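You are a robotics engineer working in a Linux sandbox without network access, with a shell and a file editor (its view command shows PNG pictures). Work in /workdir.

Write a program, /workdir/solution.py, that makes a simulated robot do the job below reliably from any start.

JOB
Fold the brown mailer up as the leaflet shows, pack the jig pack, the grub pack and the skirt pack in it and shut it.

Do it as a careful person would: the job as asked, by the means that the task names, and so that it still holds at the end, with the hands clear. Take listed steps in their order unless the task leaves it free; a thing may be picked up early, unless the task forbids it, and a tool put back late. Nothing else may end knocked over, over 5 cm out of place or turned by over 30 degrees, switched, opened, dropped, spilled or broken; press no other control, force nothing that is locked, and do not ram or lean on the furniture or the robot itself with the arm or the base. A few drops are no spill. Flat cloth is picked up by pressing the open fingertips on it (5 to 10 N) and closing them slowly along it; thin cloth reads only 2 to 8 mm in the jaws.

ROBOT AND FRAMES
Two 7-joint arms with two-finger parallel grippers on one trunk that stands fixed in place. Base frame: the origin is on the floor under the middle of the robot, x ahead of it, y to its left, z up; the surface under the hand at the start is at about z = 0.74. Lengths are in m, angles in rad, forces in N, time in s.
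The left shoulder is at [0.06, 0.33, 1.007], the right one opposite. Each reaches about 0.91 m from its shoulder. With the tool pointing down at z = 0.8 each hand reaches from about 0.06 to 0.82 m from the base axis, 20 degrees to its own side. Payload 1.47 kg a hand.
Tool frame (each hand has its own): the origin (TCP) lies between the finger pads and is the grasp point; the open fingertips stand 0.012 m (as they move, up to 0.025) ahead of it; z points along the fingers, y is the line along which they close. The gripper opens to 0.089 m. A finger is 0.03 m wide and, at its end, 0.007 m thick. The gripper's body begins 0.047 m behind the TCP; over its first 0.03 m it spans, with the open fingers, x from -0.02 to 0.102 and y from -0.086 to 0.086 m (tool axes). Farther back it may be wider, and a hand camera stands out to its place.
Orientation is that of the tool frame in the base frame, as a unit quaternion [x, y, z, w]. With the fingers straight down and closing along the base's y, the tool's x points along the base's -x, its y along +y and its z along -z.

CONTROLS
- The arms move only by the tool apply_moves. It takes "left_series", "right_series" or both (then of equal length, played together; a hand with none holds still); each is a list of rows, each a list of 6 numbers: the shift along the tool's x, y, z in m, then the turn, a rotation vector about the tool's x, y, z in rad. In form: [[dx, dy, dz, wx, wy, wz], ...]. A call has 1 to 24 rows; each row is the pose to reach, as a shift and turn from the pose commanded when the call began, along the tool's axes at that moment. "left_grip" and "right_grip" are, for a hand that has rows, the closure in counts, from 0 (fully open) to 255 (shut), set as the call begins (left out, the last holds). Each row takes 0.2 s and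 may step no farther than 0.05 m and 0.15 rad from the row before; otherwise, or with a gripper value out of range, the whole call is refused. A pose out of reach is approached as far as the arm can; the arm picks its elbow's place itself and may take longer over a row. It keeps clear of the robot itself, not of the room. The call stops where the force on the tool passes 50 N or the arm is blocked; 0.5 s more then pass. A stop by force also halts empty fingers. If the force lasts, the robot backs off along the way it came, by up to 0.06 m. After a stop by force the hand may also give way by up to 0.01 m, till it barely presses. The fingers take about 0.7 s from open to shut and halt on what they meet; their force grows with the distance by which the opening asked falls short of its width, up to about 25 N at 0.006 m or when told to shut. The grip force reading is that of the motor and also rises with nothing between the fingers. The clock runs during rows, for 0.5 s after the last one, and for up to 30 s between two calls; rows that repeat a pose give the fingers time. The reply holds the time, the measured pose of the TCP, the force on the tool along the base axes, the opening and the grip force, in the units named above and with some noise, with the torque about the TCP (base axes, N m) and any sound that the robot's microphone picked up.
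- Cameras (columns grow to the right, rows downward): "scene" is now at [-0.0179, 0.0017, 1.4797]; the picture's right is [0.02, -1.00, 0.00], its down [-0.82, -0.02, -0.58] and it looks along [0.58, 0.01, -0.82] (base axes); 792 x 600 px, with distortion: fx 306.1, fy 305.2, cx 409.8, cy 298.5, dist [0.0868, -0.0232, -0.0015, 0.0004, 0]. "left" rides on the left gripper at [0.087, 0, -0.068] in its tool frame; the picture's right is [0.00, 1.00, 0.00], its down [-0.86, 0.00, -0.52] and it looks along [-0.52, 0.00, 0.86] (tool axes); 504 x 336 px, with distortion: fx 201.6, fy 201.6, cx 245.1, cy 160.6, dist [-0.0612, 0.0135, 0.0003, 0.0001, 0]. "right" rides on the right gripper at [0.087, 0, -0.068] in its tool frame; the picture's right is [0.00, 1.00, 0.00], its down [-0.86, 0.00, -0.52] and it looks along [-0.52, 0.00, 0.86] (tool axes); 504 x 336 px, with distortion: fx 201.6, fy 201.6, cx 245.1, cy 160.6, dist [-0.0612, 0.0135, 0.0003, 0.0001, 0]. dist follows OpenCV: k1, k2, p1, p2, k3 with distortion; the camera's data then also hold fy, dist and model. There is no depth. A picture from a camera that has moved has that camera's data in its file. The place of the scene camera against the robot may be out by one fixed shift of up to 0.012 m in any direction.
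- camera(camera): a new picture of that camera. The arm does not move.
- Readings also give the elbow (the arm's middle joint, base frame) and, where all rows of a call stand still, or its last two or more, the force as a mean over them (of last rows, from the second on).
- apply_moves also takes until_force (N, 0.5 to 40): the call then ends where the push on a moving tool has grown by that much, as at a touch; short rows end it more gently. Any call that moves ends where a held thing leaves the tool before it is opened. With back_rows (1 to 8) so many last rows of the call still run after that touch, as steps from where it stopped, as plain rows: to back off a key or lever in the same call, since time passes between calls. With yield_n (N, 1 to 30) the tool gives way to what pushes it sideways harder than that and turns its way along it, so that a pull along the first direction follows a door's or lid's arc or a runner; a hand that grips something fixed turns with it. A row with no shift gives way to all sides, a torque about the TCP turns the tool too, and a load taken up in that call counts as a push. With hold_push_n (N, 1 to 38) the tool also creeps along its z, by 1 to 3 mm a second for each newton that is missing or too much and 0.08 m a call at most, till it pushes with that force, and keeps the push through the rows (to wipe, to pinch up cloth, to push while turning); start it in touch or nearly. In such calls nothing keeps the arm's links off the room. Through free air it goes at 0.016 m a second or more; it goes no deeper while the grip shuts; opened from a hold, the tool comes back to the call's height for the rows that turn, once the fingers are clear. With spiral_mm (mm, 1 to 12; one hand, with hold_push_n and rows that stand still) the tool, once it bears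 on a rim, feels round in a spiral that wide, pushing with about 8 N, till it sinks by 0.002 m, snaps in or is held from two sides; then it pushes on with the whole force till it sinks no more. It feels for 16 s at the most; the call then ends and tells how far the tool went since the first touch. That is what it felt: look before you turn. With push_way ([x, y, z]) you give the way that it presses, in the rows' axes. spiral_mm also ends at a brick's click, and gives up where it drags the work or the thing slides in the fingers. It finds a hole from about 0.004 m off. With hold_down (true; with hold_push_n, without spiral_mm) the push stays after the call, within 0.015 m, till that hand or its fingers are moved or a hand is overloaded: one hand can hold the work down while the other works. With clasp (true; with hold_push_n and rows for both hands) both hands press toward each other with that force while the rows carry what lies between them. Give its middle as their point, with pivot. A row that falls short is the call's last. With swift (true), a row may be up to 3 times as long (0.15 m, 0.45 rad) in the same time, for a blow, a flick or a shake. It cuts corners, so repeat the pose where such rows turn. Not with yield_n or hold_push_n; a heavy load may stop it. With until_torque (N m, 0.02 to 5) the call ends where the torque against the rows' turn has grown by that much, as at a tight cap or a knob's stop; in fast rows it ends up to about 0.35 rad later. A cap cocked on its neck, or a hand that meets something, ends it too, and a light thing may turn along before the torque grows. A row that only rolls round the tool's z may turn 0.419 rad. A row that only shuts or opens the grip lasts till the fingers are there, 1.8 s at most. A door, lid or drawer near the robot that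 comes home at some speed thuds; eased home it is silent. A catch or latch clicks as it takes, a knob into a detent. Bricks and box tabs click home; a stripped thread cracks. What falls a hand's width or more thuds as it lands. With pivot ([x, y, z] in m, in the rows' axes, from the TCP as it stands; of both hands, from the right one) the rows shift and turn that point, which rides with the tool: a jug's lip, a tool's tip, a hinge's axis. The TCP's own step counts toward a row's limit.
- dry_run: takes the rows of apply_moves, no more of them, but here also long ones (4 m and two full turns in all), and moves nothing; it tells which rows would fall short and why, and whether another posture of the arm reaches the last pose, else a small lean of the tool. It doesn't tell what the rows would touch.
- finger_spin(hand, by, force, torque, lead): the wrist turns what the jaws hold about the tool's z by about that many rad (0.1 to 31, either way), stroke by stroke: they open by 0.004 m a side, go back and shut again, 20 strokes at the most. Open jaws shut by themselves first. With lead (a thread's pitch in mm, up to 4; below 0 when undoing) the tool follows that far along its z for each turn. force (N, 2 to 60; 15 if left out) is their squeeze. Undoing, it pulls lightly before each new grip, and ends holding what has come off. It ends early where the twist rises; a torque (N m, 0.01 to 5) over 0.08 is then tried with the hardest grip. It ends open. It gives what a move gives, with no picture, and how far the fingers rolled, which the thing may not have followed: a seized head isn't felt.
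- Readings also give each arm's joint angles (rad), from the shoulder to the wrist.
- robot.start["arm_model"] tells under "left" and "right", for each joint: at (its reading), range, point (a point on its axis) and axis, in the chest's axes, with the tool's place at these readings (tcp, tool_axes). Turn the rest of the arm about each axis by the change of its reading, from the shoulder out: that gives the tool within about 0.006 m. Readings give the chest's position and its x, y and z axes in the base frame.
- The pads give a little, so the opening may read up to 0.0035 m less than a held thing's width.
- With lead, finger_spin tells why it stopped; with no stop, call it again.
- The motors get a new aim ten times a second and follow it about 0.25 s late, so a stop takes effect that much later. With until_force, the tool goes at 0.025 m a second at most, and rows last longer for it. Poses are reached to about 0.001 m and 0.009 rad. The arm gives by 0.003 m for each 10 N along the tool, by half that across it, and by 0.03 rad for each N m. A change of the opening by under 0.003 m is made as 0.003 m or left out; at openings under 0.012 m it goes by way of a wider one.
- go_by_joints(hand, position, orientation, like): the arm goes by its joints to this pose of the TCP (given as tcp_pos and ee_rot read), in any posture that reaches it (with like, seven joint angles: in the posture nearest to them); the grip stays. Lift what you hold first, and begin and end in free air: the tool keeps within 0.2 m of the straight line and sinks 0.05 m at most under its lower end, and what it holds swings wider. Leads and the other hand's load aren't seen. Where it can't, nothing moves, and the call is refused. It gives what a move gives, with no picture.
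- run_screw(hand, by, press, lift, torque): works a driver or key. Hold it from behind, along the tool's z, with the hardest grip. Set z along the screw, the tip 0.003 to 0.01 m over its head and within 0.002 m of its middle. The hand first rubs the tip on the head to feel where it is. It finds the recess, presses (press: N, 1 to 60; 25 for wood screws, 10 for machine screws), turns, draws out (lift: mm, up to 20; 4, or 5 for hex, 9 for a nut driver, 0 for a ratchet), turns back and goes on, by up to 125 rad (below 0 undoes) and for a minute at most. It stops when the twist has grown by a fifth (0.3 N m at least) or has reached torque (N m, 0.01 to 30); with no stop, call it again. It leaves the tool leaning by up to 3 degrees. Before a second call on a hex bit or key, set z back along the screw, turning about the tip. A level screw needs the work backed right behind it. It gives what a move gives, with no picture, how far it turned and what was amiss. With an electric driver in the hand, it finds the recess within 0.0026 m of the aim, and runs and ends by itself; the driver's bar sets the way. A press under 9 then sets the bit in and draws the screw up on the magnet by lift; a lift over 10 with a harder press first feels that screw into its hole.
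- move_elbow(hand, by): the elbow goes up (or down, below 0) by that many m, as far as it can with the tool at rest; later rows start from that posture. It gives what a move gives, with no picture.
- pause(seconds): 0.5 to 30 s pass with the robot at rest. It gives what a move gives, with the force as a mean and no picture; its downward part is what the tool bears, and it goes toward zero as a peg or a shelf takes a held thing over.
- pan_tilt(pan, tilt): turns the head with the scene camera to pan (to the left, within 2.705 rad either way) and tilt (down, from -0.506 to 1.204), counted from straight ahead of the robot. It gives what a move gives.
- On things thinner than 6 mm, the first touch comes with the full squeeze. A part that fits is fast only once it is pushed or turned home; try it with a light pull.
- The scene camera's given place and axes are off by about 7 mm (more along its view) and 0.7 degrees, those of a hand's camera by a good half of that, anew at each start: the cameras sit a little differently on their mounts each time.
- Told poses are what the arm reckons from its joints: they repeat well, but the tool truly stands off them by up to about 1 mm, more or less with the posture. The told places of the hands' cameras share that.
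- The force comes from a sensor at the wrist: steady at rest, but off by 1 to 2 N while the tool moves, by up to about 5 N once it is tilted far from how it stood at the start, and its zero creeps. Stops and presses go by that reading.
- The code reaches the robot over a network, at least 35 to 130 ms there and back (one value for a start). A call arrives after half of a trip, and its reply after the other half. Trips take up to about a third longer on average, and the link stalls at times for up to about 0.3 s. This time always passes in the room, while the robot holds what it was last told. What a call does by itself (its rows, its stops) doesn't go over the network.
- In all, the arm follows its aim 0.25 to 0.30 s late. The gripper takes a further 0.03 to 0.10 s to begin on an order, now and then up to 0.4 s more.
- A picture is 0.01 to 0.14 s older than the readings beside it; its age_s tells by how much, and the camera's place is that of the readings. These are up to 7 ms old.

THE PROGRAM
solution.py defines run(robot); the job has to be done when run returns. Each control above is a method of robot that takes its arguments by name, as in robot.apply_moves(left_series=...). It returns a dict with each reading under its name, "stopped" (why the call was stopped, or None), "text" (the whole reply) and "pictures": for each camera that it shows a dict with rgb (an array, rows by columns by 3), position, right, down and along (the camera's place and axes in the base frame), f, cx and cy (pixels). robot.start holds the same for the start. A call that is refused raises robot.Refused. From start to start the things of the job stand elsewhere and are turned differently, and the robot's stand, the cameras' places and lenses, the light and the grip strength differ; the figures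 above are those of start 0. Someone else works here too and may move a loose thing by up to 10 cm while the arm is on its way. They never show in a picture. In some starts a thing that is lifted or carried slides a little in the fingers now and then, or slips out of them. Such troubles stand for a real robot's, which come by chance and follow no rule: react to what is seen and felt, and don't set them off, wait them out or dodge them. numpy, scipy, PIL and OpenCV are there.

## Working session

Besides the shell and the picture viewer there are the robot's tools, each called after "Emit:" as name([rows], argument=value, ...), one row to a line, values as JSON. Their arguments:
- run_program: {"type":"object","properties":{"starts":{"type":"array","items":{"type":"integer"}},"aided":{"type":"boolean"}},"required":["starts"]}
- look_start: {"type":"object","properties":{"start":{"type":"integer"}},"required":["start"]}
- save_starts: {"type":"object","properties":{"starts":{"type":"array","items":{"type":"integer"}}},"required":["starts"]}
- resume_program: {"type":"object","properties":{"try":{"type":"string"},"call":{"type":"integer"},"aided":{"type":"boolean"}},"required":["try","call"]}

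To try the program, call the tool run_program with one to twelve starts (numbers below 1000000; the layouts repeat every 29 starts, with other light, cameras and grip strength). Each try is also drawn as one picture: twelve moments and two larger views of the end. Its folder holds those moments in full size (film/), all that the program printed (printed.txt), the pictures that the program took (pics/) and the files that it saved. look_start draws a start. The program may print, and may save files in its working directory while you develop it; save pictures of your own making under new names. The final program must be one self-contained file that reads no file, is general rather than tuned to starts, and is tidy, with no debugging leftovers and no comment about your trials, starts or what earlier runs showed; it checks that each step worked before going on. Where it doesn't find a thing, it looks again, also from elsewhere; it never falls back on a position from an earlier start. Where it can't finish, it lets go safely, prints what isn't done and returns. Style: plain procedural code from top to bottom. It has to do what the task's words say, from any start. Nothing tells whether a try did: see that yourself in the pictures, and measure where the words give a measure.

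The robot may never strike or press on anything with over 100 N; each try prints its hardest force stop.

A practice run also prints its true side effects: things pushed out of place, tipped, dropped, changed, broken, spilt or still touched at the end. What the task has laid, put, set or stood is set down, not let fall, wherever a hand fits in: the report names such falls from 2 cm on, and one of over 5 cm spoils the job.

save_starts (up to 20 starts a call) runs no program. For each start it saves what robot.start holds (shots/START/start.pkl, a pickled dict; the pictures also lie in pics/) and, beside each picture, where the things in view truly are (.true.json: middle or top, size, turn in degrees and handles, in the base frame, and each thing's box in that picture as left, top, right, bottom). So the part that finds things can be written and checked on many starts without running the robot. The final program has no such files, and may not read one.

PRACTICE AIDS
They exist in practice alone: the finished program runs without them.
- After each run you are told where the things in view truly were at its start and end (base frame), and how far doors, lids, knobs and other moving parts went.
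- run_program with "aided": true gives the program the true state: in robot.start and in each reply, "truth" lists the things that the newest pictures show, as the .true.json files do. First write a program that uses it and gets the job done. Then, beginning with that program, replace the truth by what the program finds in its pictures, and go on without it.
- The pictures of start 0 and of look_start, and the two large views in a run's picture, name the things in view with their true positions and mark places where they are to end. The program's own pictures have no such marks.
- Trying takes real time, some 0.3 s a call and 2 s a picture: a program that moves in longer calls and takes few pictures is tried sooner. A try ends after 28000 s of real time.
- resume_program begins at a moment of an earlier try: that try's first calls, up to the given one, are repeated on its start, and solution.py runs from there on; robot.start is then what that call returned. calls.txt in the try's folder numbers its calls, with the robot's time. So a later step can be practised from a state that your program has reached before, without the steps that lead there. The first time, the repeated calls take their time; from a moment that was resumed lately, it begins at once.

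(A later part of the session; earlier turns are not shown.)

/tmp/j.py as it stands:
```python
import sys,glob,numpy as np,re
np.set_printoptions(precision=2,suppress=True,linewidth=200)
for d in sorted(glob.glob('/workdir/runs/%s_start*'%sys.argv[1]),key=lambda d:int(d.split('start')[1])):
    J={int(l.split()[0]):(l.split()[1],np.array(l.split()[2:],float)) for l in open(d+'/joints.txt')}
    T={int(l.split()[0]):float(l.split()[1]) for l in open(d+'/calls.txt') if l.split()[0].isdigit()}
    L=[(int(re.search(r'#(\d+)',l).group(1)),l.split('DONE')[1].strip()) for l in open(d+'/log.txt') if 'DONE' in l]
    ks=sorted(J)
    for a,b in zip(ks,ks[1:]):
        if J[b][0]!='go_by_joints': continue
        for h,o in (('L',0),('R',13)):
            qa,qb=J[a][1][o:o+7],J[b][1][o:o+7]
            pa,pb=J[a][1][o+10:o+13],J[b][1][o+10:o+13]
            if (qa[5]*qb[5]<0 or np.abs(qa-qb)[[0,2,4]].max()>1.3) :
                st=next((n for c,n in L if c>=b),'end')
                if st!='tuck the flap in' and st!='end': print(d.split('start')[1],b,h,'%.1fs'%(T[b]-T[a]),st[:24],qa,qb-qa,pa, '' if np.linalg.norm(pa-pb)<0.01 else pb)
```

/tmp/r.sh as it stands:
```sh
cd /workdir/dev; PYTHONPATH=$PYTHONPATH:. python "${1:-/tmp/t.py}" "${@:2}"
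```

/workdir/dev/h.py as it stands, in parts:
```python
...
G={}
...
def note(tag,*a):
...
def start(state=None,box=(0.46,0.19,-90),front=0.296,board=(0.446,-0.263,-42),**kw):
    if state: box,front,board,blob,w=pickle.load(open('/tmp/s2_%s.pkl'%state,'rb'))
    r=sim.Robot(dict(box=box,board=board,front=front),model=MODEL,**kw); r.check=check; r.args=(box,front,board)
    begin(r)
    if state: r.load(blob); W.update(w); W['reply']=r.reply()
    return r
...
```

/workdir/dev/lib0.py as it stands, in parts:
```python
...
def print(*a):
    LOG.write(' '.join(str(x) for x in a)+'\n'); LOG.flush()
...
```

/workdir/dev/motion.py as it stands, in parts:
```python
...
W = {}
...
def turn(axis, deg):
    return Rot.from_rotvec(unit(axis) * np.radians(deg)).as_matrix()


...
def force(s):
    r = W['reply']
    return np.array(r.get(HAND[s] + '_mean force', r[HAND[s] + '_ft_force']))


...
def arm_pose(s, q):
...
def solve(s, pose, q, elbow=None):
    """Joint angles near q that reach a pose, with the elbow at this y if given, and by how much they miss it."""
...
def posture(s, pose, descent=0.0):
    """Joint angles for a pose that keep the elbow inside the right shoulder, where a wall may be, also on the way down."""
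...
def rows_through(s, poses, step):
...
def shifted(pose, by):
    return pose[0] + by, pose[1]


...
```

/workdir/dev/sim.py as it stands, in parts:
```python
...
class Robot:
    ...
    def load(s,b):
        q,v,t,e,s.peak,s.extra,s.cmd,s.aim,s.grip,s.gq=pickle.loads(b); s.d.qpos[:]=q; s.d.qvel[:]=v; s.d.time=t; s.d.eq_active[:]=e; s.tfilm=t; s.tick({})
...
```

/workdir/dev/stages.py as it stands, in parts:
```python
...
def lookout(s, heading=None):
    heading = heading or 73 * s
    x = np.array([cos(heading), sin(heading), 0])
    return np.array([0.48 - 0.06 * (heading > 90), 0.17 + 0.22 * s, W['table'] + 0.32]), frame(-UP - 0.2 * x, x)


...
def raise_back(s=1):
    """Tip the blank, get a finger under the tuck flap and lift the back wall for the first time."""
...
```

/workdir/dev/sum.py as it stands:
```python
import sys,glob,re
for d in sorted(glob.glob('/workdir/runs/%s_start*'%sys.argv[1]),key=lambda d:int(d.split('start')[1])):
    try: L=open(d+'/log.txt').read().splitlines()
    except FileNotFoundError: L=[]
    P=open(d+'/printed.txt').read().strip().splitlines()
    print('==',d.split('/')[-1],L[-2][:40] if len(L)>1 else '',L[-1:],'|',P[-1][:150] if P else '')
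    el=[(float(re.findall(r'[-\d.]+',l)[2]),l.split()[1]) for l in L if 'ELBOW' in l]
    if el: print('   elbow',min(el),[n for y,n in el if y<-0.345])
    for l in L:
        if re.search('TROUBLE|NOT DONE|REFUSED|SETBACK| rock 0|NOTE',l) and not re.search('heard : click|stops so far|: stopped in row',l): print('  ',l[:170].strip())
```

```bash
cd /workdir/dev; python sum.py 058; echo; tail -22 ../runs/058_start5/log.txt | cut -c1-200; echo; tail -4 ../runs/058_start8/log.txt | cut -c1-300; tail -5 ../runs/058_start8/joints.txt | cut -c1-110; python /tmp/j.py 058 | grep " L "
```

```text
== 058_start0 902.5 #575 DONE shut the lid  ['real 1858 s'] | The mailer is folded, packed and shut.
   192.7 #121 NOT DONE fold the back wall
   465.2 #294 rock 0 [-3.4 -3.9  8.3] err [0.5 0.6 6.3] 0.3 0.0092 bro(0.463,0.231,0.741,28,0) RIW=111
   469.0 #297 rock 0 [-2.3 -3.5  7.7] err [0.9 0.9 5.8] 0.5 0.0092
   472.9 #300 rock 0 [-2.2 -3.6  7.7] err [1.  1.2 5.4] 0.6 0.0096 RIW=106 RWT=75
== 058_start5 782.5 #519 DONE shut the lid  ['real 1652 s'] | The mailer is folded, packed and shut.
== 058_start8    REFUSED go_by_joints it found no way  ['real 1283 s'] | Stopped, as it found no way there; nothing moved. Not done: folding the mailer up, packing, shutting the lid.
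   REFUSED go_by_joints it found no way there; nothing moved
== 058_start9 616.3 #414 pack gripped 0.0456 [-0.55 -0 ['   NOTE #416 heard : thud'] | AttributeError: 'NoneType' object has no attribute 'group'
   549.8 #366 TROUBLE no pack is between the fingers
   563.2 #376 NOT DONE pack the grub pack
   NOTE #416 heard : thud
== 058_start11 861.4 #553 DONE shut the lid  ['real 1839 s'] | The mailer is folded, packed and shut.
== 058_start13 851.5 #580 DONE shut the lid  ['real 1802 s'] | The mailer is folded, packed and shut.
   elbow (-0.3369, '#435') []
   168.8 #116 NOT DONE raise the back wall
== 058_start14 810.8 #538 DONE shut the lid  ['real 1787 s'] | The mailer is folded, packed and shut.
   elbow (-0.3351, '#380') []
== 058_start15 823.6 #550 DONE shut the lid  ['real 1793 s'] | The mailer is folded, packed and shut.
   elbow (-0.3372, '#390') []
   402.8 #265 rock 0 [-2.1 -3.2  6.8] err [0.8 0.8 5.1] 0.5 0.0092 RIW=110
   406.3 #268 rock 0 [-0.1 -2.1  6. ] err [1.4 0.7 5. ] 0.6 0.0096 bro(0.434,0.233,0.741,28,0)
   409.9 #271 rock 0 [-0.2 -2.   5.5] err [0.9 1.5 4.7] 0.6 0.0096 bro(0.434,0.233,0.742,28,0) RIW=106 RWT=74
== 058_start16 792.6 #514 DONE shut the lid  ['real 1698 s'] | The mailer is folded, packed and shut.
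== 058_start18 203.4 #145 fit 410 366 0.079 elbowL[-0.0 ['real 510 s'] | Stopped, as the mailer could not be made out. Not done: folding the mailer up, packing, shutting the lid.
   147.6 #102 TROUBLE stopped in row 19 (right hand): the force on the tool passed its limit at 50 N (the readings are from after the stop); the commanded pose is now the me
   161.5 #113 NOT DONE raise the back wall
   183.2 #129 TROUBLE the mailer could not be pressed down bro(0.448,0.162,0.743,24,1) FW=89

728.6 #478 DONE put the wings inside 
733.5 #483 unmoved [0. 0. 0.] elbowL[-0.02  0.32  1.29]
738.0 #485 tuck (53, 118) [-1.   0.4 -0.1] [-0.4 -0.   1.3] bro(0.473,0.15,0.741,-1,0) lid=52 TF=116
739.8 #486 tuck (62, 118) [-1.   0.1 -1. ] [ 0.7 -0.9  2.2] bro(0.474,0.15,0.741,-1,0) lid=60 TF=113
741.8 #487 tuck (72, 107) [-0.41  0.17 -0.52] [ 0.4 -0.4  1.7] LLW=89 RLW=89 lid=71 TF=104
743.4 #488 guide away 
746.0 #489 tucked [-0.3  0.6  1.9] lid=87 TF=100
748.0 #490 tucked lid=74 TF=102
754.5 #497 fit 792 722 0.02 
754.5 #497 seen [-1.5, 0.0, -0.6] TF 109/102 
754.5 #497 DONE tuck the flap in 
760.8 #502 unmoved [0. 0. 0.] 
765.9 #505 press lid 0.084 [-1.  -0.3  1.6] err [-0.2 -0.1  0. ] 0.2 0.0 lid=86 TF=100 elbowL[0.1  0.31 1.3 ]
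767.3 #506 press lid 0.079 [-1.  -0.   2.2] err [-0.2 -0.4  1.2] 0.2 0.0 lid=88
768.5 #507 press lid 0.076 [-0.4 -0.4  1.1] err [-0.2 -0.3  0.4] 0.3 0.0 lid=90
769.8 #508 press lid 0.074 [-1.  -0.1  2.2] err [-0.4 -0.3  1.2] 0.3 0.0 
771.0 #509 press lid 0.072 [-2.   0.1  4.8] err [-0.3 -0.5  2.3] 0.3 0.0 lid=92
772.2 #510 press lid 0.07 [-3.8  0.6  8.9] err [-0.3 -0.6  4.2] 0.2 0.0 
782.5 #519 fit 757 676 0.024 
782.5 #519 seen [-1.0, 0.4, -0.5] TF 96/100 
782.5 #519 DONE shut the lid 
real 1652 s

453.5 #294 press [ 0.6 -1.2  6.6] err [ 0.9 -0.3  2.3] 0.2 0.0096 LIW=96 LWT=84
456.3 #296 opened [-0.2  0.2 -1. ] err [ 0.8 -0.3  0.4] 0.3 0.0307 bro(0.46,0.148,0.742,0,0) LIW=95
   REFUSED go_by_joints it found no way there; nothing moved
real 1283 s
303 apply_moves -0.853 0.721 1.257 1.213 2.658 -1.658 -1.604 0.233 0.452 1.217 0.482 0.390 1.060 0.106 0.051 0
304 apply_moves -1.855 0.677 2.072 1.656 2.627 -1.070 -1.787 0.058 0.500 1.251 0.483 0.450 1.160 0.106 0.051 0
305 go_by_joints -0.672 0.016 0.302 1.456 0.155 1.794 0.929 0.112 0.352 1.299 0.479 0.451 1.160 0.106 0.051 0.
306 go_by_joints -0.269 -0.110 0.031 1.887 0.173 1.470 1.005 0.080 0.334 1.304 0.479 0.389 1.060 0.106 0.051 0
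307 go_by_joints -0.271 -0.110 0.030 1.887 0.176 1.468 1.002 0.080 0.334 1.304 0.479 0.390 1.060 0.457 0.047 0
0 368 L 4.4s fold the left side wall [ 1.27 -0.67 -1.06  1.67  2.64 -1.06 -1.79] [-1.47  0.68  0.89 -0.21 -2.48  2.86  2.72] [0.48 0.45 1.16] 
5 301 L 5.8s fold the left side wall [-1.88  0.66  2.06  1.66  2.67 -1.06 -1.82] [ 1.42 -0.65 -1.97 -0.2  -2.51  2.85  2.75] [0.48 0.45 1.16] 
9 324 L 5.6s fold the left side wall [-1.9   0.65  2.07  1.67  2.69 -1.05 -1.84] [ 1.63 -0.63 -2.17 -0.21 -2.52  2.84  2.76] [0.48 0.45 1.16] 
11 340 L 6.3s fold the left side wall [-1.88  0.68  2.06  1.66  2.66 -1.06 -1.82] [ 1.68 -0.66 -2.24 -0.2  -2.5   2.85  2.75] [0.48 0.45 1.16] 
13 365 L 4.2s fold the left side wall [ 1.27 -0.68 -1.07  1.66  2.65 -1.06 -1.81] [-1.53  0.69  0.96 -0.2  -2.49  2.85  2.74] [0.48 0.45 1.16] 
14 323 L 4.4s fold the left side wall [ 1.29 -0.67 -1.08  1.65  2.64 -1.07 -1.8 ] [-1.53  0.69  0.95 -0.19 -2.49  2.86  2.73] [0.48 0.45 1.16] 
15 338 L 4.9s fold the left side wall [ 1.26 -0.64 -1.09  1.65  2.69 -1.06 -1.84] [-1.6   0.65  1.06 -0.19 -2.53  2.85  2.77] [0.48 0.45 1.16] 
16 305 L 4.5s fold the left side wall [ 1.27 -0.68 -1.07  1.66  2.64 -1.06 -1.8 ] [-1.48  0.69  0.9  -0.2  -2.48  2.85  2.73] [0.48 0.45 1.16] 
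```

```bash
cd /workdir/runs; cut -c1-230 058_start18/log.txt | sed -n 1,80p; grep -A16 "DONE fold the front wall" 058_start16/log.txt | cut -c1-200
```

```text
 17.0 #11 seen [0.3, -1.1, 0.0]  bro(0.481,0.194,0.741,-26,0) jig(0.479,-0.32,0.76,18,0) gru(0.45,-0.246,0.76,21,0) ski(0.42,-0.172,0.76,25,0) ord(0.45,-0.246,0.746,21,0) elbowL[0.08 0.33 1.3 ] elbowR[ 0.12 -0.3   1.3 ]
 17.0 #11 fit 240 235 0.002 
 17.0 #11 fit 124 119 0.0 
 17.0 #11 fit 255 249 0.001 
 17.0 #11 fit 228 217 0.001 
 17.0 #11 fit 243 237 0.0 
 21.8 #16 unmoved [0. 0. 0.] elbowL[0.24 0.35 1.24]
 25.3 #18 touch {1: array([0.    , 0.    , 0.0013]), -1: array([0.    , 0.    , 0.0008])} 
 30.9 #20 slid [0.33 0.25 0.2 ] [0.1 0.1 1. ] {1: 1, -1: -1} bro(0.464,0.187,0.742,0,0)
 38.4 #28 fit 760 726 0.001 elbowL[0.08 0.33 1.3 ]
 38.4 #28 seen [1.0, -0.8, 0.3]  
 42.6 #33 unmoved [0. 0. 0.] 
 47.4 #36 touch {1: array([0.    , 0.    , 0.0011]), -1: array([0.    , 0.    , 0.0007])} elbowL[0.23 0.35 1.25] elbowR[ 0.27 -0.23  1.2 ]
 51.3 #38 slid [0.08 0.12 0.27] [0.23 0.13 0.1 ] {1: 1, -1: 1} bro(0.403,0.189,0.742,0,0)
 58.7 #46 fit 610 580 0.0 elbowL[0.08 0.33 1.3 ] elbowR[ 0.12 -0.3   1.3 ]
 58.7 #46 seen [1.2, -1.2, 0.1]  
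 62.8 #51 unmoved [0. 0. 0.] 
 75.5 #56 front 25 [-2.3 -1.  -3.3] bro(0.406,0.188,0.743,0,1) FW=20 BW=1
 79.3 #57 overbend 136.5 [-2.2  0.6  2.7] bro(0.408,0.189,0.741,1,0) FW=133 BW=0
 80.7 #58 overbend 139.0 [-1.9 -0.4  5.3] LFE=-2 FW=136 RFE=-2
 82.2 #59 overbend 141.7 [-2.1 -0.2  7.8] LFE=-7 FW=138 RFE=-7
 83.6 #60 overbend 144.5 [-2.3 -1.3 10. ] LFE=-12 FW=141 RFE=-12
 88.1 #61 held 
 90.3 #62 front wall LFE=-1 FW=83 RFE=-1
100.0 #71 fit 699 666 0.0 bro(0.406,0.189,0.742,1,0)
100.0 #71 seen [0.7, -0.9, -0.1]  
100.0 #71 DONE fold the front wall 
106.3 #76 unmoved [0. 0. 0.] 
110.2 #78 gripped [-0.02 -0.31  0.28] 0.0029 FW=81
115.2 #81 carried [0.7 0.8 2.6] 0.0029 bro(0.459,0.171,0.741,20,0) FW=90
116.3 #85 fit 516 470 0.001 
116.3 #85 seen [0.3, -0.7, 0.4]  
124.5 #88 tilted [0.51 0.14 0.18] bro(0.46,0.166,0.789,20,13) RIW=2 FW=86 RWT=2 RBE=1 ROW=2 elbowL[0.3  0.46 1.13]
128.1 #90 level [ 0.22  0.56 -0.18] [0.7 0.1 2.1] bro(0.459,0.171,0.747,20,5) FW=95 ROW=1 LLW=1 BW=2 lid=2
137.8 #98 unmoved [0. 0. 0.] bro(0.458,0.17,0.747,19,4) FW=83 RLW=1
143.4 #101 holding [ 0.89  0.83 -0.38] bro(0.46,0.17,0.741,19,0) BW=7 lid=5 elbowR[ 0.18 -0.15  1.21]
147.6 #102 TROUBLE stopped in row 19 (right hand): the force on the tool passed its limit at 50 N (the readings are from after the stop); the commanded pose is now the measured one bro(0.456,0.167,0.742,21,1) RWT=1 BW=70 lid=8 TF=
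161.5 #113 fit 574 432 0.054 bro(0.453,0.167,0.764,24,20) FW=78 ROW=0 BW=20 lid=-1 elbowR[ 0.12 -0.3   1.3 ]
161.5 #113 seen [-2.4, -1.2, 0.2] FW 95/78 LFE 4/-1 
161.5 #113 NOT DONE raise the back wall 
168.3 #118 unmoved [0. 0. 0.] 
172.2 #120 gripped [-0.04 -0.2   0.39] 0.0029 bro(0.45,0.164,0.749,24,6) FW=84
183.2 #129 TROUBLE the mailer could not be pressed down bro(0.448,0.162,0.743,24,1) FW=89
195.2 #139 fit 496 431 0.066 bro(0.441,0.141,0.768,29,23) FW=77 BW=23
203.4 #145 fit 410 366 0.079 elbowL[-0.02  0.3   1.29]
real 510 s
 80.8 #55 DONE fold the front wall 
 87.3 #60 unmoved [0. 0. 0.] 
 91.3 #62 gripped [-0.06  0.03  0.37] 0.0027 bro(0.451,0.186,0.742,1,0) FW=81
 96.2 #65 carried [-0.6 -1.1  3.4] 0.0027 bro(0.462,0.168,0.742,20,0) FW=90
 97.3 #69 fit 459 431 0.0 
 97.3 #69 seen [-1.2, 1.8, -0.4]  
105.7 #72 tilted [-0.1 -1.1  0.9] bro(0.462,0.163,0.789,20,13) RIW=2 RWT=2 ROW=2 FW=86 elbowL[0.3  0.46 1.12]
109.3 #74 level [-0.4   0.28 -0.1 ] [ 0.2 -1.1  2.7] bro(0.462,0.168,0.747,19,5) ROW=1 FW=95 BW=2 lid=2
119.3 #82 unmoved [0. 0. 0.] bro(0.461,0.166,0.747,19,4) FW=83 RLW=1
126.2 #86 holding [ 0.23  0.27 -0.17] bro(0.461,0.166,0.741,19,0) BW=7 lid=5
132.7 #88 back up [ 0.4  2.9 -1. ] [-1.8 -4.7 19.1] bro(0.464,0.165,0.745,17,2) ROW=2 BW=92 lid=8 elbowL[0.07 0.32 1.3 ]
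135.5 #89 back released bro(0.466,0.165,0.741,16,0) ROW=0 BW=38 lid=0 TF=1 elbowL[0.27 0.46 1.17]
146.6 #98 fit 634 608 0.0 bro(0.465,0.165,0.742,16,0) elbowL[0.08 0.33 1.3 ]
146.6 #98 seen [-1.1, 1.9, -0.1]  
146.6 #98 DONE raise the back wall 
149.8 #103 unmoved [0. 0. 0.] 
164.2 #109 back 105 [0.71 0.33 0.53] bro(0.458,0.163,0.742,18,0) RIW=0 RWT=-0 lid=7
```

```bash
cd /workdir/runs; sed -n 300,308p 058_start8/calls.txt; awk '$1>=98 && $1<=104' 058_start18/joints.txt; awk '$1>=82 && $1<=89' 058_start16/joints.txt; echo; grep -B12 -A12 "NOT DONE" 058_start13/log.txt | cut -c1-200;  echo; grep -B12 -A3 "NOT DONE" 058_start0/log.txt | cut -c1-200; grep "back up" 05[68]_start*/log.txt | cut -c1-170; grep TROUBLE 058_start18/log.txt | cut -c150-400
```

```text
300 462.6 s apply_moves
301 467.9 s apply_moves
302 469.7 s apply_moves
303 471.7 s apply_moves
304 473.7 s apply_moves
305 478.8 s go_by_joints
306 480.0 s go_by_joints
307 481.2 s go_by_joints
99 apply_moves -0.506 0.955 0.243 1.417 0.904 1.084 -2.094 0.301 0.449 1.135 0.702 0.368 0.774 1.061 0.630 -0.377 1.883 1.248 0.658 0.927 0.180 -0.154 1.215 0.477 0.111 0.776
100 apply_moves -0.506 0.955 0.243 1.417 0.904 1.084 -2.094 0.301 0.449 1.135 0.702 0.368 0.774 1.054 0.642 -0.368 1.876 1.260 0.654 0.913 0.183 -0.153 1.212 0.478 0.112 0.771
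101 apply_moves -0.506 0.955 0.243 1.417 0.904 1.084 -2.094 0.301 0.449 1.135 0.702 0.368 0.774 1.051 0.639 -0.361 1.883 1.276 0.644 0.894 0.183 -0.153 1.213 0.478 0.111 0.771
102 apply_moves -0.618 0.075 0.314 2.178 1.079 1.155 -2.124 0.128 0.358 1.295 0.553 0.304 0.967 1.051 0.635 -0.363 1.883 1.267 0.646 0.901 0.182 -0.154 1.214 0.478 0.110 0.773
103 apply_moves -0.618 0.077 0.314 2.178 1.079 1.154 -2.124 0.128 0.359 1.295 0.553 0.304 0.966 1.049 0.637 -0.363 1.885 1.271 0.644 0.897 0.183 -0.154 1.213 0.479 0.110 0.772
104 apply_moves -0.693 0.019 0.232 2.122 0.993 1.328 -2.098 0.111 0.357 1.299 0.532 0.358 1.006 1.049 0.637 -0.363 1.885 1.271 0.644 0.899 0.183 -0.154 1.213 0.479 0.110 0.772
83 apply_moves -0.496 0.970 0.244 1.388 0.888 1.091 -2.079 0.304 0.448 1.130 0.707 0.364 0.774 0.703 0.590 0.040 1.908 0.991 0.482 1.054 0.216 -0.195 1.221 0.478 0.110 0.776
84 apply_moves -0.496 0.970 0.244 1.388 0.888 1.089 -2.077 0.304 0.448 1.130 0.707 0.364 0.774 0.698 0.602 0.051 1.908 1.007 0.464 1.033 0.219 -0.194 1.219 0.479 0.110 0.771
85 apply_moves -0.496 0.970 0.244 1.386 0.888 1.089 -2.077 0.304 0.448 1.130 0.707 0.364 0.774 0.693 0.602 0.058 1.911 1.019 0.457 1.018 0.219 -0.194 1.219 0.479 0.110 0.771
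86 apply_moves -0.496 0.970 0.244 1.388 0.888 1.089 -2.077 0.304 0.448 1.130 0.707 0.364 0.774 0.689 0.600 0.063 1.913 1.026 0.454 1.009 0.219 -0.195 1.219 0.479 0.110 0.771
87 apply_moves -0.623 -0.148 0.298 2.379 1.075 1.276 -2.042 0.074 0.321 1.304 0.478 0.275 0.977 0.691 0.597 0.056 1.913 1.019 0.456 1.018 0.218 -0.195 1.220 0.480 0.109 0.772
88 apply_moves -0.623 -0.148 0.298 2.379 1.073 1.276 -2.042 0.074 0.321 1.304 0.478 0.275 0.977 0.691 0.597 0.056 1.913 1.019 0.456 1.018 0.218 -0.195 1.220 0.480 0.109 0.772
89 apply_moves -0.595 0.808 0.220 1.508 0.880 1.176 -2.129 0.271 0.459 1.172 0.672 0.415 0.825 0.691 0.602 0.058 1.911 1.021 0.452 1.014 0.219 -0.195 1.219 0.481 0.109 0.771

114.5 #81 gripped [-0.21 -0.08  0.54] 0.0029 bro(0.406,0.18,0.742,1,0) FW=81
119.3 #84 carried [-0.4  0.6  1.5] 0.0029 bro(0.461,0.17,0.742,20,0) FW=90
120.3 #88 fit 520 482 0.001 
120.3 #88 seen [-1.1, -0.3, 0.0]  
128.4 #91 tilted [-0.42 -0.1  -0.14] bro(0.465,0.16,0.756,20,5) FW=85 BW=2 LLW=1 lid=1 elbowL[0.3  0.47 1.13]
131.9 #93 level [ 0.37 -0.16 -0.17] [-2.1 -9.1 30. ] bro(0.466,0.169,0.742,20,0) LBE=1 FW=91 BW=-0 lid=-0
142.2 #101 unmoved [0.01 0.   0.  ] bro(0.467,0.17,0.741,20,0) FW=84 RLW=1
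147.5 #104 holding [ 0.28 -0.22 -0.44] bro(0.468,0.171,0.741,20,0)
153.8 #106 back up [-0.08 -0.04 -0.18] [-2.4 -2.6 14.4] elbowL[0.07 0.32 1.3 ]
157.2 #107 back released elbowL[0.27 0.46 1.18]
168.8 #116 fit 766 734 0.001 bro(0.467,0.17,0.741,20,0) elbowL[0.08 0.33 1.3 ]
168.8 #116 seen [-0.3, 0.2, -0.1]  
168.8 #116 NOT DONE raise the back wall 
175.4 #121 unmoved [0. 0. 0.] 
179.1 #123 gripped [-0.32 -0.06  0.25] 0.0029 bro(0.467,0.17,0.742,20,0) FW=80
183.8 #126 carried [-1.  -1.   3.4] 0.0029 bro(0.46,0.17,0.742,20,0) FW=90
184.8 #130 fit 516 480 0.001 
184.8 #130 seen [-0.6, -0.3, -0.2]  
193.0 #133 tilted [-0.68 -0.37  0.26] bro(0.462,0.165,0.789,20,12) RIW=2 RWT=2 ROW=2 FW=85 elbowL[0.3  0.46 1.13]
196.5 #135 level [-0.14  0.81 -0.39] [-1.  -0.8  1.7] bro(0.461,0.17,0.748,20,5) ROW=1 FW=95 BW=2 lid=2
206.3 #143 unmoved [0. 0. 0.] bro(0.46,0.168,0.747,19,5) FW=83
211.6 #146 holding [ 0.29  0.19 -0.9 ] bro(0.46,0.168,0.741,19,0) BW=7 lid=5
217.9 #148 back up [-0.1  5.1 -0.8] [-1.3 -3.6 16.1] bro(0.465,0.167,0.745,17,2) ROW=2 BW=93 lid=8 elbowL[0.07 0.32 1.3 ]
220.6 #149 back released bro(0.467,0.167,0.741,16,0) ROW=0 BW=38 lid=0 TF=1 elbowL[0.27 0.46 1.17]
231.5 #158 fit 692 660 0.0 bro(0.465,0.167,0.742,15,0) elbowL[0.08 0.33 1.3 ]

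148.4 #96 seen [1.2, 0.5, -0.0]  
148.4 #96 DONE raise the back wall 
151.6 #101 unmoved [0. 0. 0.] 
164.6 #106 back 105 [0.52 0.39 0.3 ] bro(0.44,0.159,0.742,22,0) RWT=-0 lid=7
168.8 #107 overbend 132.2 [0.7 1.1 1.8] bro(0.434,0.156,0.741,24,0) BW=110 lid=6
170.3 #108 overbend 135.5 [0.3 1.  1.9] BW=111
171.8 #109 overbend 139.8 [0.4 0.8 1.8] BW=113
173.2 #110 overbend 143.6 [0.8 1.  1.8] BW=114 lid=4
177.8 #111 held 
181.9 #112 back wall bro(0.425,0.152,0.741,26,0) lid=1 elbowL[0.22 0.45 1.22]
192.7 #121 fit 595 560 0.001 bro(0.424,0.152,0.741,26,0) elbowL[0.08 0.33 1.3 ]
192.7 #121 seen [1.7, 0.6, -0.2]  
192.7 #121 NOT DONE fold the back wall 
200.1 #126 unmoved [0. 0. 0.] BW=59
204.5 #128 gripped [-0.05 -0.11  0.28] 0.0028 bro(0.425,0.152,0.742,26,0) FW=80
209.4 #131 carried [-0.9 -0.9  3.8] 0.0028 bro(0.459,0.169,0.742,20,0) FW=90 BW=55
056_start1/log.txt:133.5 #87 back up [-1.   6.  -0.6] [-1.2 -3.  16. ] bro(0.464,0.167,0.746,17,2) ROW=2 BW=92 lid=8 elbowL[0.07 0.32 1.3 ]
056_start10/log.txt:128.2 #86 back up [ 0.5  6.5 -2.4] [-1.6 -4.  17.6] bro(0.436,0.167,0.745,17,2) ROW=2 BW=93 lid=8 elbowL[0.05 0.31 1.3 ]
056_start12/log.txt:128.3 #87 back up [-0.3  4.  -1. ] [-1.8 -2.9 16.7] bro(0.465,0.166,0.745,16,2) ROW=2 BW=92 lid=8 elbowL[0.07 0.32 1.3 ]
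056_start14/log.txt:164.5 #112 back up [ 0.8  4.8 -2.6] [-0.4 -2.7 16.7] bro(0.465,0.168,0.746,17,2) ROW=2 BW=93 lid=8 elbowL[0.07 0.32 1.3 ]
056_start17/log.txt:138.4 #88 back up [ 0.1  2.7 -1.6] [-0.2 -3.4 15.6] bro(0.464,0.165,0.745,17,2) ROW=2 BW=92 lid=8 elbowL[0.07 0.32 1.3 ]
056_start19/log.txt:131.5 #86 back up [ 0.1  4.6 -2.6] [-2.3 -3.6 17.2] bro(0.464,0.167,0.745,17,2) ROW=2 BW=93 lid=8 elbowL[0.07 0.32 1.3 ]
056_start2/log.txt:203.6 #148 back up [ 1.   4.8 -1.9] [-0.5 -3.6 14.7] bro(0.465,0.167,0.745,17,2) ROW=2 BW=93 lid=8 elbowL[0.07 0.32 1.3 ]
056_start3/log.txt:131.1 #87 back up [ 0.4  3.5 -1.9] [-1.3 -2.7 15.2] bro(0.464,0.167,0.745,17,2) ROW=2 BW=93 lid=9 elbowL[0.07 0.32 1.3 ]
056_start4/log.txt:159.0 #105 back up [ 1.3  3.  -0.2] [-1.  -3.6 16.8] bro(0.464,0.167,0.745,17,2) ROW=2 BW=93 lid=9 elbowL[0.07 0.32 1.3 ]
056_start6/log.txt:159.2 #112 back up [ 0.8  4.2 -1.4] [-0.8 -2.8 14.4] bro(0.464,0.166,0.745,17,2) ROW=2 BW=92 lid=8 elbowL[0.08 0.32 1.3 ]
056_start7/log.txt:139.4 #87 back up [ 1.6  4.1 -0.2] [-0.7 -3.5 16. ] bro(0.465,0.166,0.745,17,2) ROW=2 BW=92 lid=9 elbowL[0.07 0.32 1.3 ]
056_start9/log.txt:154.1 #107 back up [ 0.2  5.6 -3.1] [-1.5 -3.6 16.3] bro(0.508,0.167,0.746,17,2) BW=93 ROW=2 lid=8 TF=-1 elbowL[0.11 0.34 1.3 ]
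058_start0/log.txt:133.9 #86 back up [ 0.1  3.4 -2.4] [-1.8 -3.9 16.2] bro(0.464,0.167,0.746,17,2) ROW=2 BW=92 lid=8 elbowL[0.07 0.32 1.3 ]
058_start11/log.txt:185.2 #125 back up [0.18 0.12 0.85] [-0.4 -2.1 13.4] bro(0.436,0.167,0.741,17,0) BW=94 lid=8 TF=1 elbowL[0.05 0.31 1.3 ]
058_start13/log.txt:153.8 #106 back up [-0.08 -0.04 -0.18] [-2.4 -2.6 14.4] elbowL[0.07 0.32 1.3 ]
058_start13/log.txt:217.9 #148 back up [-0.1  5.1 -0.8] [-1.3 -3.6 16.1] bro(0.465,0.167,0.745,17,2) ROW=2 BW=93 lid=8 elbowL[0.07 0.32 1.3 ]
058_start14/log.txt:156.6 #107 back up [ 0.8  4.3 -1.3] [-0.3 -2.8 16.1] bro(0.463,0.166,0.746,17,2) ROW=2 BW=92 lid=8 elbowL[0.07 0.32 1.3 ]
058_start15/log.txt:157.9 #107 back up [ 0.2  4.9 -2. ] [-0.7 -4.  17.2] bro(0.435,0.168,0.746,17,2) BW=93 lid=8 ROW=2 elbowL[0.05 0.31 1.3 ]
058_start16/log.txt:132.7 #88 back up [ 0.4  2.9 -1. ] [-1.8 -4.7 19.1] bro(0.464,0.165,0.745,17,2) ROW=2 BW=92 lid=8 elbowL[0.07 0.32 1.3 ]
058_start5/log.txt:127.6 #86 back up [0.45 0.9  0.82] [ 0.3 -1.5 12.4] bro(0.435,0.166,0.741,17,0) BW=93 lid=8 TF=1 elbowL[0.05 0.31 1.3 ]
058_start8/log.txt:129.7 #87 back up [ 0.2  3.5 -1.6] [-2.5 -4.  13.1] bro(0.465,0.166,0.745,17,2) ROW=2 BW=93 lid=8 elbowL[0.07 0.32 1.3 ]
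058_start9/log.txt:154.6 #109 back up [ 0.3  5.3 -1.9] [-1.9 -3.4 16.2] bro(0.507,0.167,0.746,17,2) BW=93 ROW=2 lid=8 TF=-1 elbowL[0.11 0.34 1.3 ]
ed pose is now the measured one bro(0.456,0.167,0.742,21,1) RWT=1 BW=70 lid=8 TF=1 elbowL[0.13 0.36 1.29]
```

View /workdir/runs/058_start18/film.png

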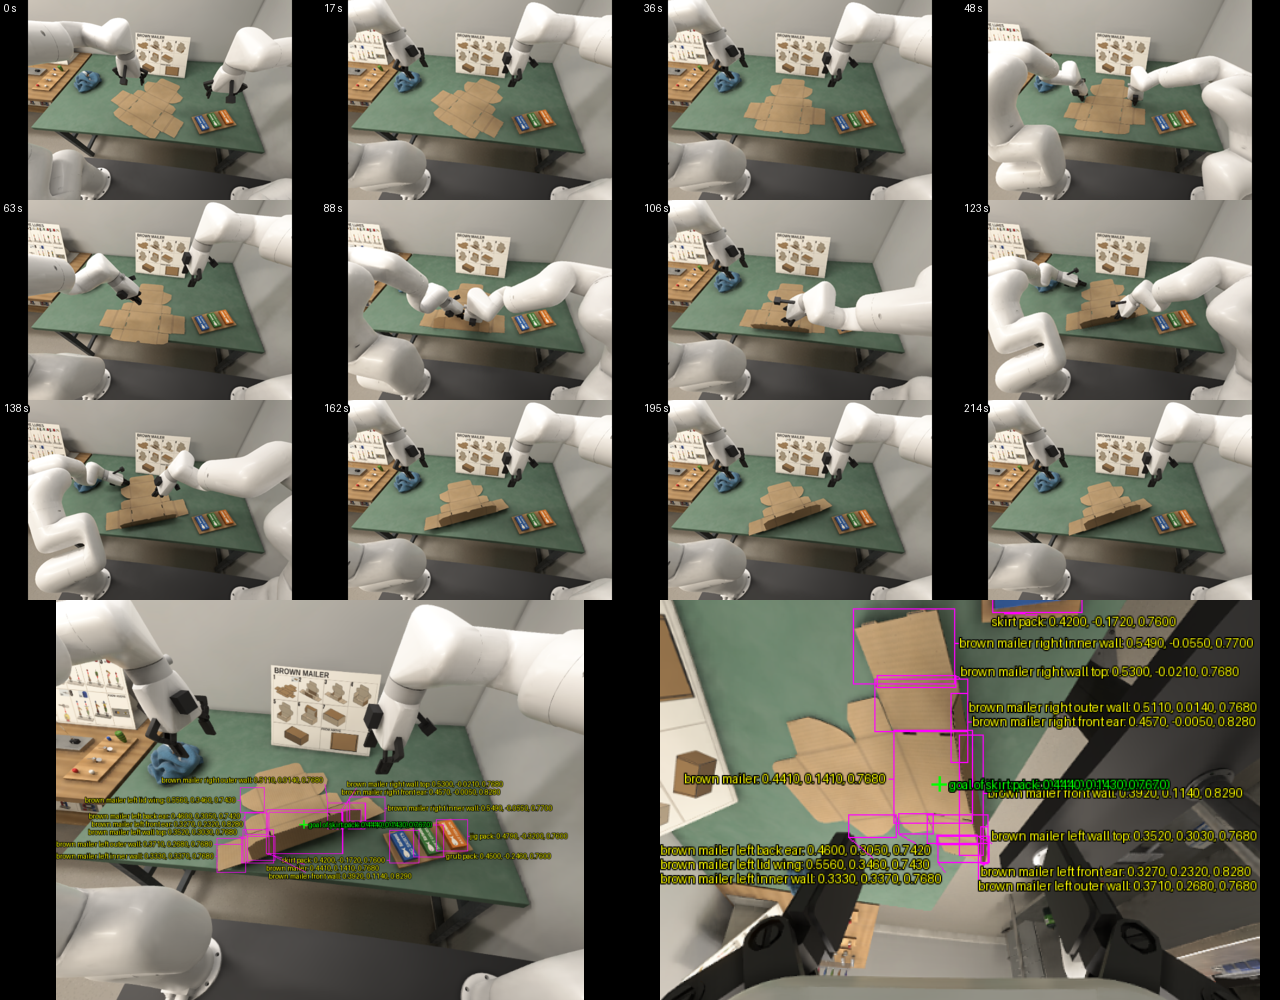

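```bash
cd /workdir/dev; grep -B3 -A1 "TROUBLE no pack" ../runs/05[68]_start*/log.txt | cut -d/ -f3- | cut -c1-210; tail -4 ../runs/058_start9/log.txt | cut -c1-250; cat > /tmp/t.py <<'E'
from h import *
r=start('15_raise_the_back_wall')
old=G['move']
def mv(s,*poses,**k):
    if len(poses)==11:
        for i in range(0,11,2): old(s,*poses[i:i+2],step=0.025); note('arc',i,force(1),force(-1))
    else: old(s,*poses,**k)
G['move']=mv
raise_back()
E
V=1 /tmp/r.sh /tmp/t.py | grep -A12 holding | cut -c1-250; grep -n "rib\|tip" sim.py | head -12 | cut -c1-260
```

```text
056_start10/log.txt-468.7 #298 pack seen [ 0.5461 -0.1885  0.76  ] 97.6 
056_start10/log.txt-472.5 #300 pack gripped 0.046 [-0.14 -0.63  0.39] jig(0.546,-0.187,0.76,97,0)
056_start10/log.txt-478.9 #304 pack over 0.0396 [-0.3  0.1  0.1] jig(0.548,-0.18,0.76,103,0)
056_start10/log.txt:478.9 #304 TROUBLE no pack is between the fingers 
056_start10/log.txt-492.9 #314 fit 883 801 0.004 
--
056_start14/log.txt-597.5 #391 pack gripped 0.0452 [-0.64  0.19 -0.37] ski(0.665,-0.248,0.76,-77,0)
056_start14/log.txt-   NOTE #392 heard : thud
056_start14/log.txt-605.0 #395 pack over 0.04 [-0.7  0.4 -0.6] ski(0.664,-0.249,0.76,-78,0)
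056_start14/log.txt:605.0 #395 TROUBLE no pack is between the fingers 
056_start14/log.txt-619.5 #405 fit 724 596 0.033 
--
056_start19/log.txt-551.4 #360 pack seen [ 0.5581 -0.1716  0.76  ] 10.0 
056_start19/log.txt-555.1 #362 pack gripped 0.0432 [-1.2  0.2 10.5] ski(0.564,-0.173,0.76,10,0)
056_start19/log.txt-563.4 #366 pack over 0.0395 [-0.7  0.4  0.4] ski(0.561,-0.176,0.76,11,0)
056_start19/log.txt:563.4 #366 TROUBLE no pack is between the fingers 
056_start19/log.txt-577.7 #376 fit 667 579 0.027 
--
056_start4/log.txt-523.8 #320 pack gripped 0.0459 [-0.28  0.07  0.46] jig(0.586,-0.204,0.76,172,0)
056_start4/log.txt-   NOTE #321 heard : thud
056_start4/log.txt-531.2 #324 pack over 0.0394 [-0.3  0.4  0.6] jig(0.586,-0.201,0.76,172,0)
056_start4/log.txt:531.2 #324 TROUBLE no pack is between the fingers 
056_start4/log.txt-545.6 #334 fit 692 609 0.003 
--
058_start9/log.txt-538.7 #360 pack seen [ 0.6905 -0.2553  0.76  ] 8.1 
058_start9/log.txt-542.4 #362 pack gripped 0.0464 [-1.  -0.2  0.6] gru(0.693,-0.256,0.76,-173,0)
058_start9/log.txt-549.8 #366 pack over 0.0398 [-1.1  0.1  0.4] gru(0.716,-0.258,0.76,-154,0)
058_start9/log.txt:549.8 #366 TROUBLE no pack is between the fingers 
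058_start9/log.txt-563.2 #376 fit 648 574 0.008 
607.9 #409 DONE pack the grub pack 
612.4 #412 pack seen [ 0.7023 -0.3339  0.76  ] 11.6 elbowR[ 0.32 -0.33  1.15]
616.3 #414 pack gripped 0.0456 [-0.55 -0.11  0.01] 
   NOTE #416 heard : thud
116.9 holding [-0.   0.2 -0.8] BW=7 lid=6 (0.432, 0.168, 19.3, 0.0) || L tip|tuck flap 1N
118.3 arc 0 [-0.4  0.9 -1.6] [ 1.4  1.  16.4] BW=21 lid=10 (0.432, 0.168, 19.2, 0.0) || L tip|tuck flap 2N
119.7 arc 2 [-0.3  1.4 -1.7] [ 1.6  0.2 16.4] BW=37 (0.433, 0.168, 18.8, 0.0) || L tip|tuck flap 2N, L rib|tuck flap 2N
121.1 arc 4 [ 0.1  1.6 -1.5] [ 1.6 -0.2 16.4] BW=54 (0.433, 0.168, 18.5, 0.0) || L rib|tuck flap 2N
122.5 arc 6 [ 0.5  1.2 -1. ] [ 1.2 -0.2 16.4] BW=70 || L rib|tuck flap 2N
123.9 arc 8 [ 0.7  0.7 -0.5] [ 0.9 -0.2 16.4] BW=85 lid=8 TF=2 || L rib|tuck flap 2N
124.9 arc 10 [ 0.7  0.6 -0.4] [ 0.8 -0.2 16.4] BW=94 || L rib|tuck flap 1N
124.9 back up [ 0.7  0.6 -0.4] [ 0.8 -0.2 16.4]  || 
127.5 back released BW=41 lid=-1 TF=-0 || L rib|tuck flap 1N
47:        mesh('rib%d'%s,[(x*0.009,s*y,z) for x in(-1,1) for y,z in((-0.019,0.053),(-0.013,0.053),(0.007,0.002),(0.0,-0.007),(-0.021,0.012))])
61:            b+='<body gravcomp="1" pos="0 %g 0.042039"><joint name="%sf" axis="%d 0 0" armature="0.005"/><geom class="hand" name="%s pad" type="box" pos="0 %g 0.042" size="0.015 0.002 0.019"/><geom class="hand" name="%s finger" type="mesh" mesh="fin%d"/><ge
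76:        if re.match(r'right(1|-1)? (body|box|camera|bracket|wrist|knuckle|elbow|pad|finger|rib|link)',n): m.geom_contype[g]=4; m.geom_conaffinity[g]=3
100:        s.gn=[re.sub(r'(left|right)-?1 (pad|finger)',r'\1 tip',re.sub(r'(left|right)-?1 (rib|link|knuckle|elbow)',r'\1 \2',m.geom(g).name)) for g in range(m.ngeom)]; s.loud=25; s.n=0; s.pairs=None; s.flap=True; s.frames=[]; s.seen={}; s.watch=None; s.check
148:        o=', '.join(('%s|%s %.0fN'%(k[0],k[1],v) if v>0 else '%s|%s ~%.0fmm'%(k[0],k[1],-v*1000)) for k,v in s.seen.items() if not re.search(r' tip',' '.join(k)) or v>(s.loud if any(re.search('base|table|inner wall' if s.flap else 'base|table',x) for x in 
```

```bash
cd /workdir/dev; cat > /tmp/t.py <<'E'
import pickle,sys
for f in ('motion','vision','stages'): exec(open('/workdir/dev/%s.py'%f).read())
np.set_printoptions(precision=2,suppress=True,linewidth=200)
W.update(arms=pickle.load(open('/workdir/shots/1/start.pkl','rb'))['arm_model'],chest=np.array([0,0,1.007]),table=0.74)
s=1; W['aim']={1:lookout(1)}
def dev(q0,q1,n=12):
    P=np.array([arm_pose(s,q0+(q1-q0)*k/n)[0] for k in range(n+1)]); a,b=P[0],P[-1]
    t=np.clip((P-a)@(b-a)/max((b-a)@(b-a),1e-9),0,1)
    return 'dev %.3f sink %.3f ymin %.2f xmax %.2f'%(np.linalg.norm(P-a-t[:,None]*(b-a),axis=1).max(),min(a[2],b[2])-P[:,2].min(),P[:,1].min(),P[:,0].max())
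p, R = shifted(lookout(s), (0, 0.06 * s, 0.1))
for fwd,up,pitch in ((0,0,45),(0.08,0,70),(0.12,0.04,80),(0.15,0,75),(0.15,0.05,90)):
  for q in (np.array([-0.89,0.74,1.32,1.24,2.62,-1.66,-1.57]),np.array([2.3,-0.66,-1.99,1.23,2.74,-1.62,-1.66]),np.array([1.27,-0.67,-1.06,1.67,2.64,-1.06,-1.79])):
    for P in rows_through(1,[(p+(fwd,0,up), turn((0, -1, 0), pitch) @ R)],0.045): q,e=solve(s,P,q)
    print(fwd,up,pitch,q,round(e,4),dev(q,posture(s,(p,R))))
E
python /tmp/t.py
```

```text
0 0 45 [-1.95  0.6   2.05  1.66  2.77 -1.03 -1.9 ] 0.0001 dev 0.291 sink 0.011 ymin 0.37 xmax 0.75
0 0 45 [ 1.02 -0.41 -1.17  1.64  3.11 -0.99 -2.19] 0.0001 dev 0.363 sink 0.000 ymin 0.37 xmax 0.63
0 0 45 [ 1.17 -0.58 -1.1   1.66  2.81 -1.02 -1.94] 0.0001 dev 0.383 sink 0.000 ymin 0.35 xmax 0.61
0.08 0 70 [-2.02  0.72  2.08  1.91  2.64 -0.45 -1.92] 0.0 dev 0.182 sink 0.018 ymin 0.36 xmax 0.74
0.08 0 70 [ 1.06 -0.63 -1.14  1.88  3.01 -0.43 -2.26] 0.0001 dev 0.329 sink 0.000 ymin 0.34 xmax 0.60
0.08 0 70 [ 1.11 -0.7  -1.08  1.9   2.7  -0.45 -1.97] 0.0 dev 0.331 sink 0.000 ymin 0.33 xmax 0.59
0.12 0.04 80 [-1.93  0.72  2.03  1.85  2.61 -0.3  -1.94] 0.0 dev 0.148 sink 0.017 ymin 0.35 xmax 0.74
0.12 0.04 80 [ 1.19 -0.67 -1.19  1.82  2.96 -0.29 -2.28] 0.0001 dev 0.320 sink 0.000 ymin 0.32 xmax 0.61
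0.12 0.04 80 [ 1.21 -0.71 -1.13  1.84  2.67 -0.3  -1.99] 0.0 dev 0.315 sink 0.000 ymin 0.32 xmax 0.61
0.15 0 75 [-1.75  0.68  1.85  1.78  2.57 -0.32 -1.9 ] 0.0 dev 0.138 sink 0.012 ymin 0.34 xmax 0.75
0.15 0 75 [ 1.39 -0.64 -1.37  1.75  2.9  -0.31 -2.21] 0.0001 dev 0.354 sink 0.000 ymin 0.33 xmax 0.64
0.15 0 75 [ 1.39 -0.67 -1.31  1.77  2.63 -0.32 -1.95] 0.0 dev 0.350 sink 0.000 ymin 0.32 xmax 0.64
0.15 0.05 90 [-1.89  0.74  1.96  1.9   2.57 -0.06 -1.96] 0.0 dev 0.135 sink 0.026 ymin 0.33 xmax 0.74
0.15 0.05 90 [ 1.29 -0.78 -1.24  1.86  2.89 -0.08 -2.34] 0.0001 dev 0.333 sink 0.000 ymin 0.31 xmax 0.63
0.15 0.05 90 [ 1.26 -0.74 -1.19  1.89  2.63 -0.07 -2.03] 0.0 dev 0.308 sink 0.000 ymin 0.31 xmax 0.63
```

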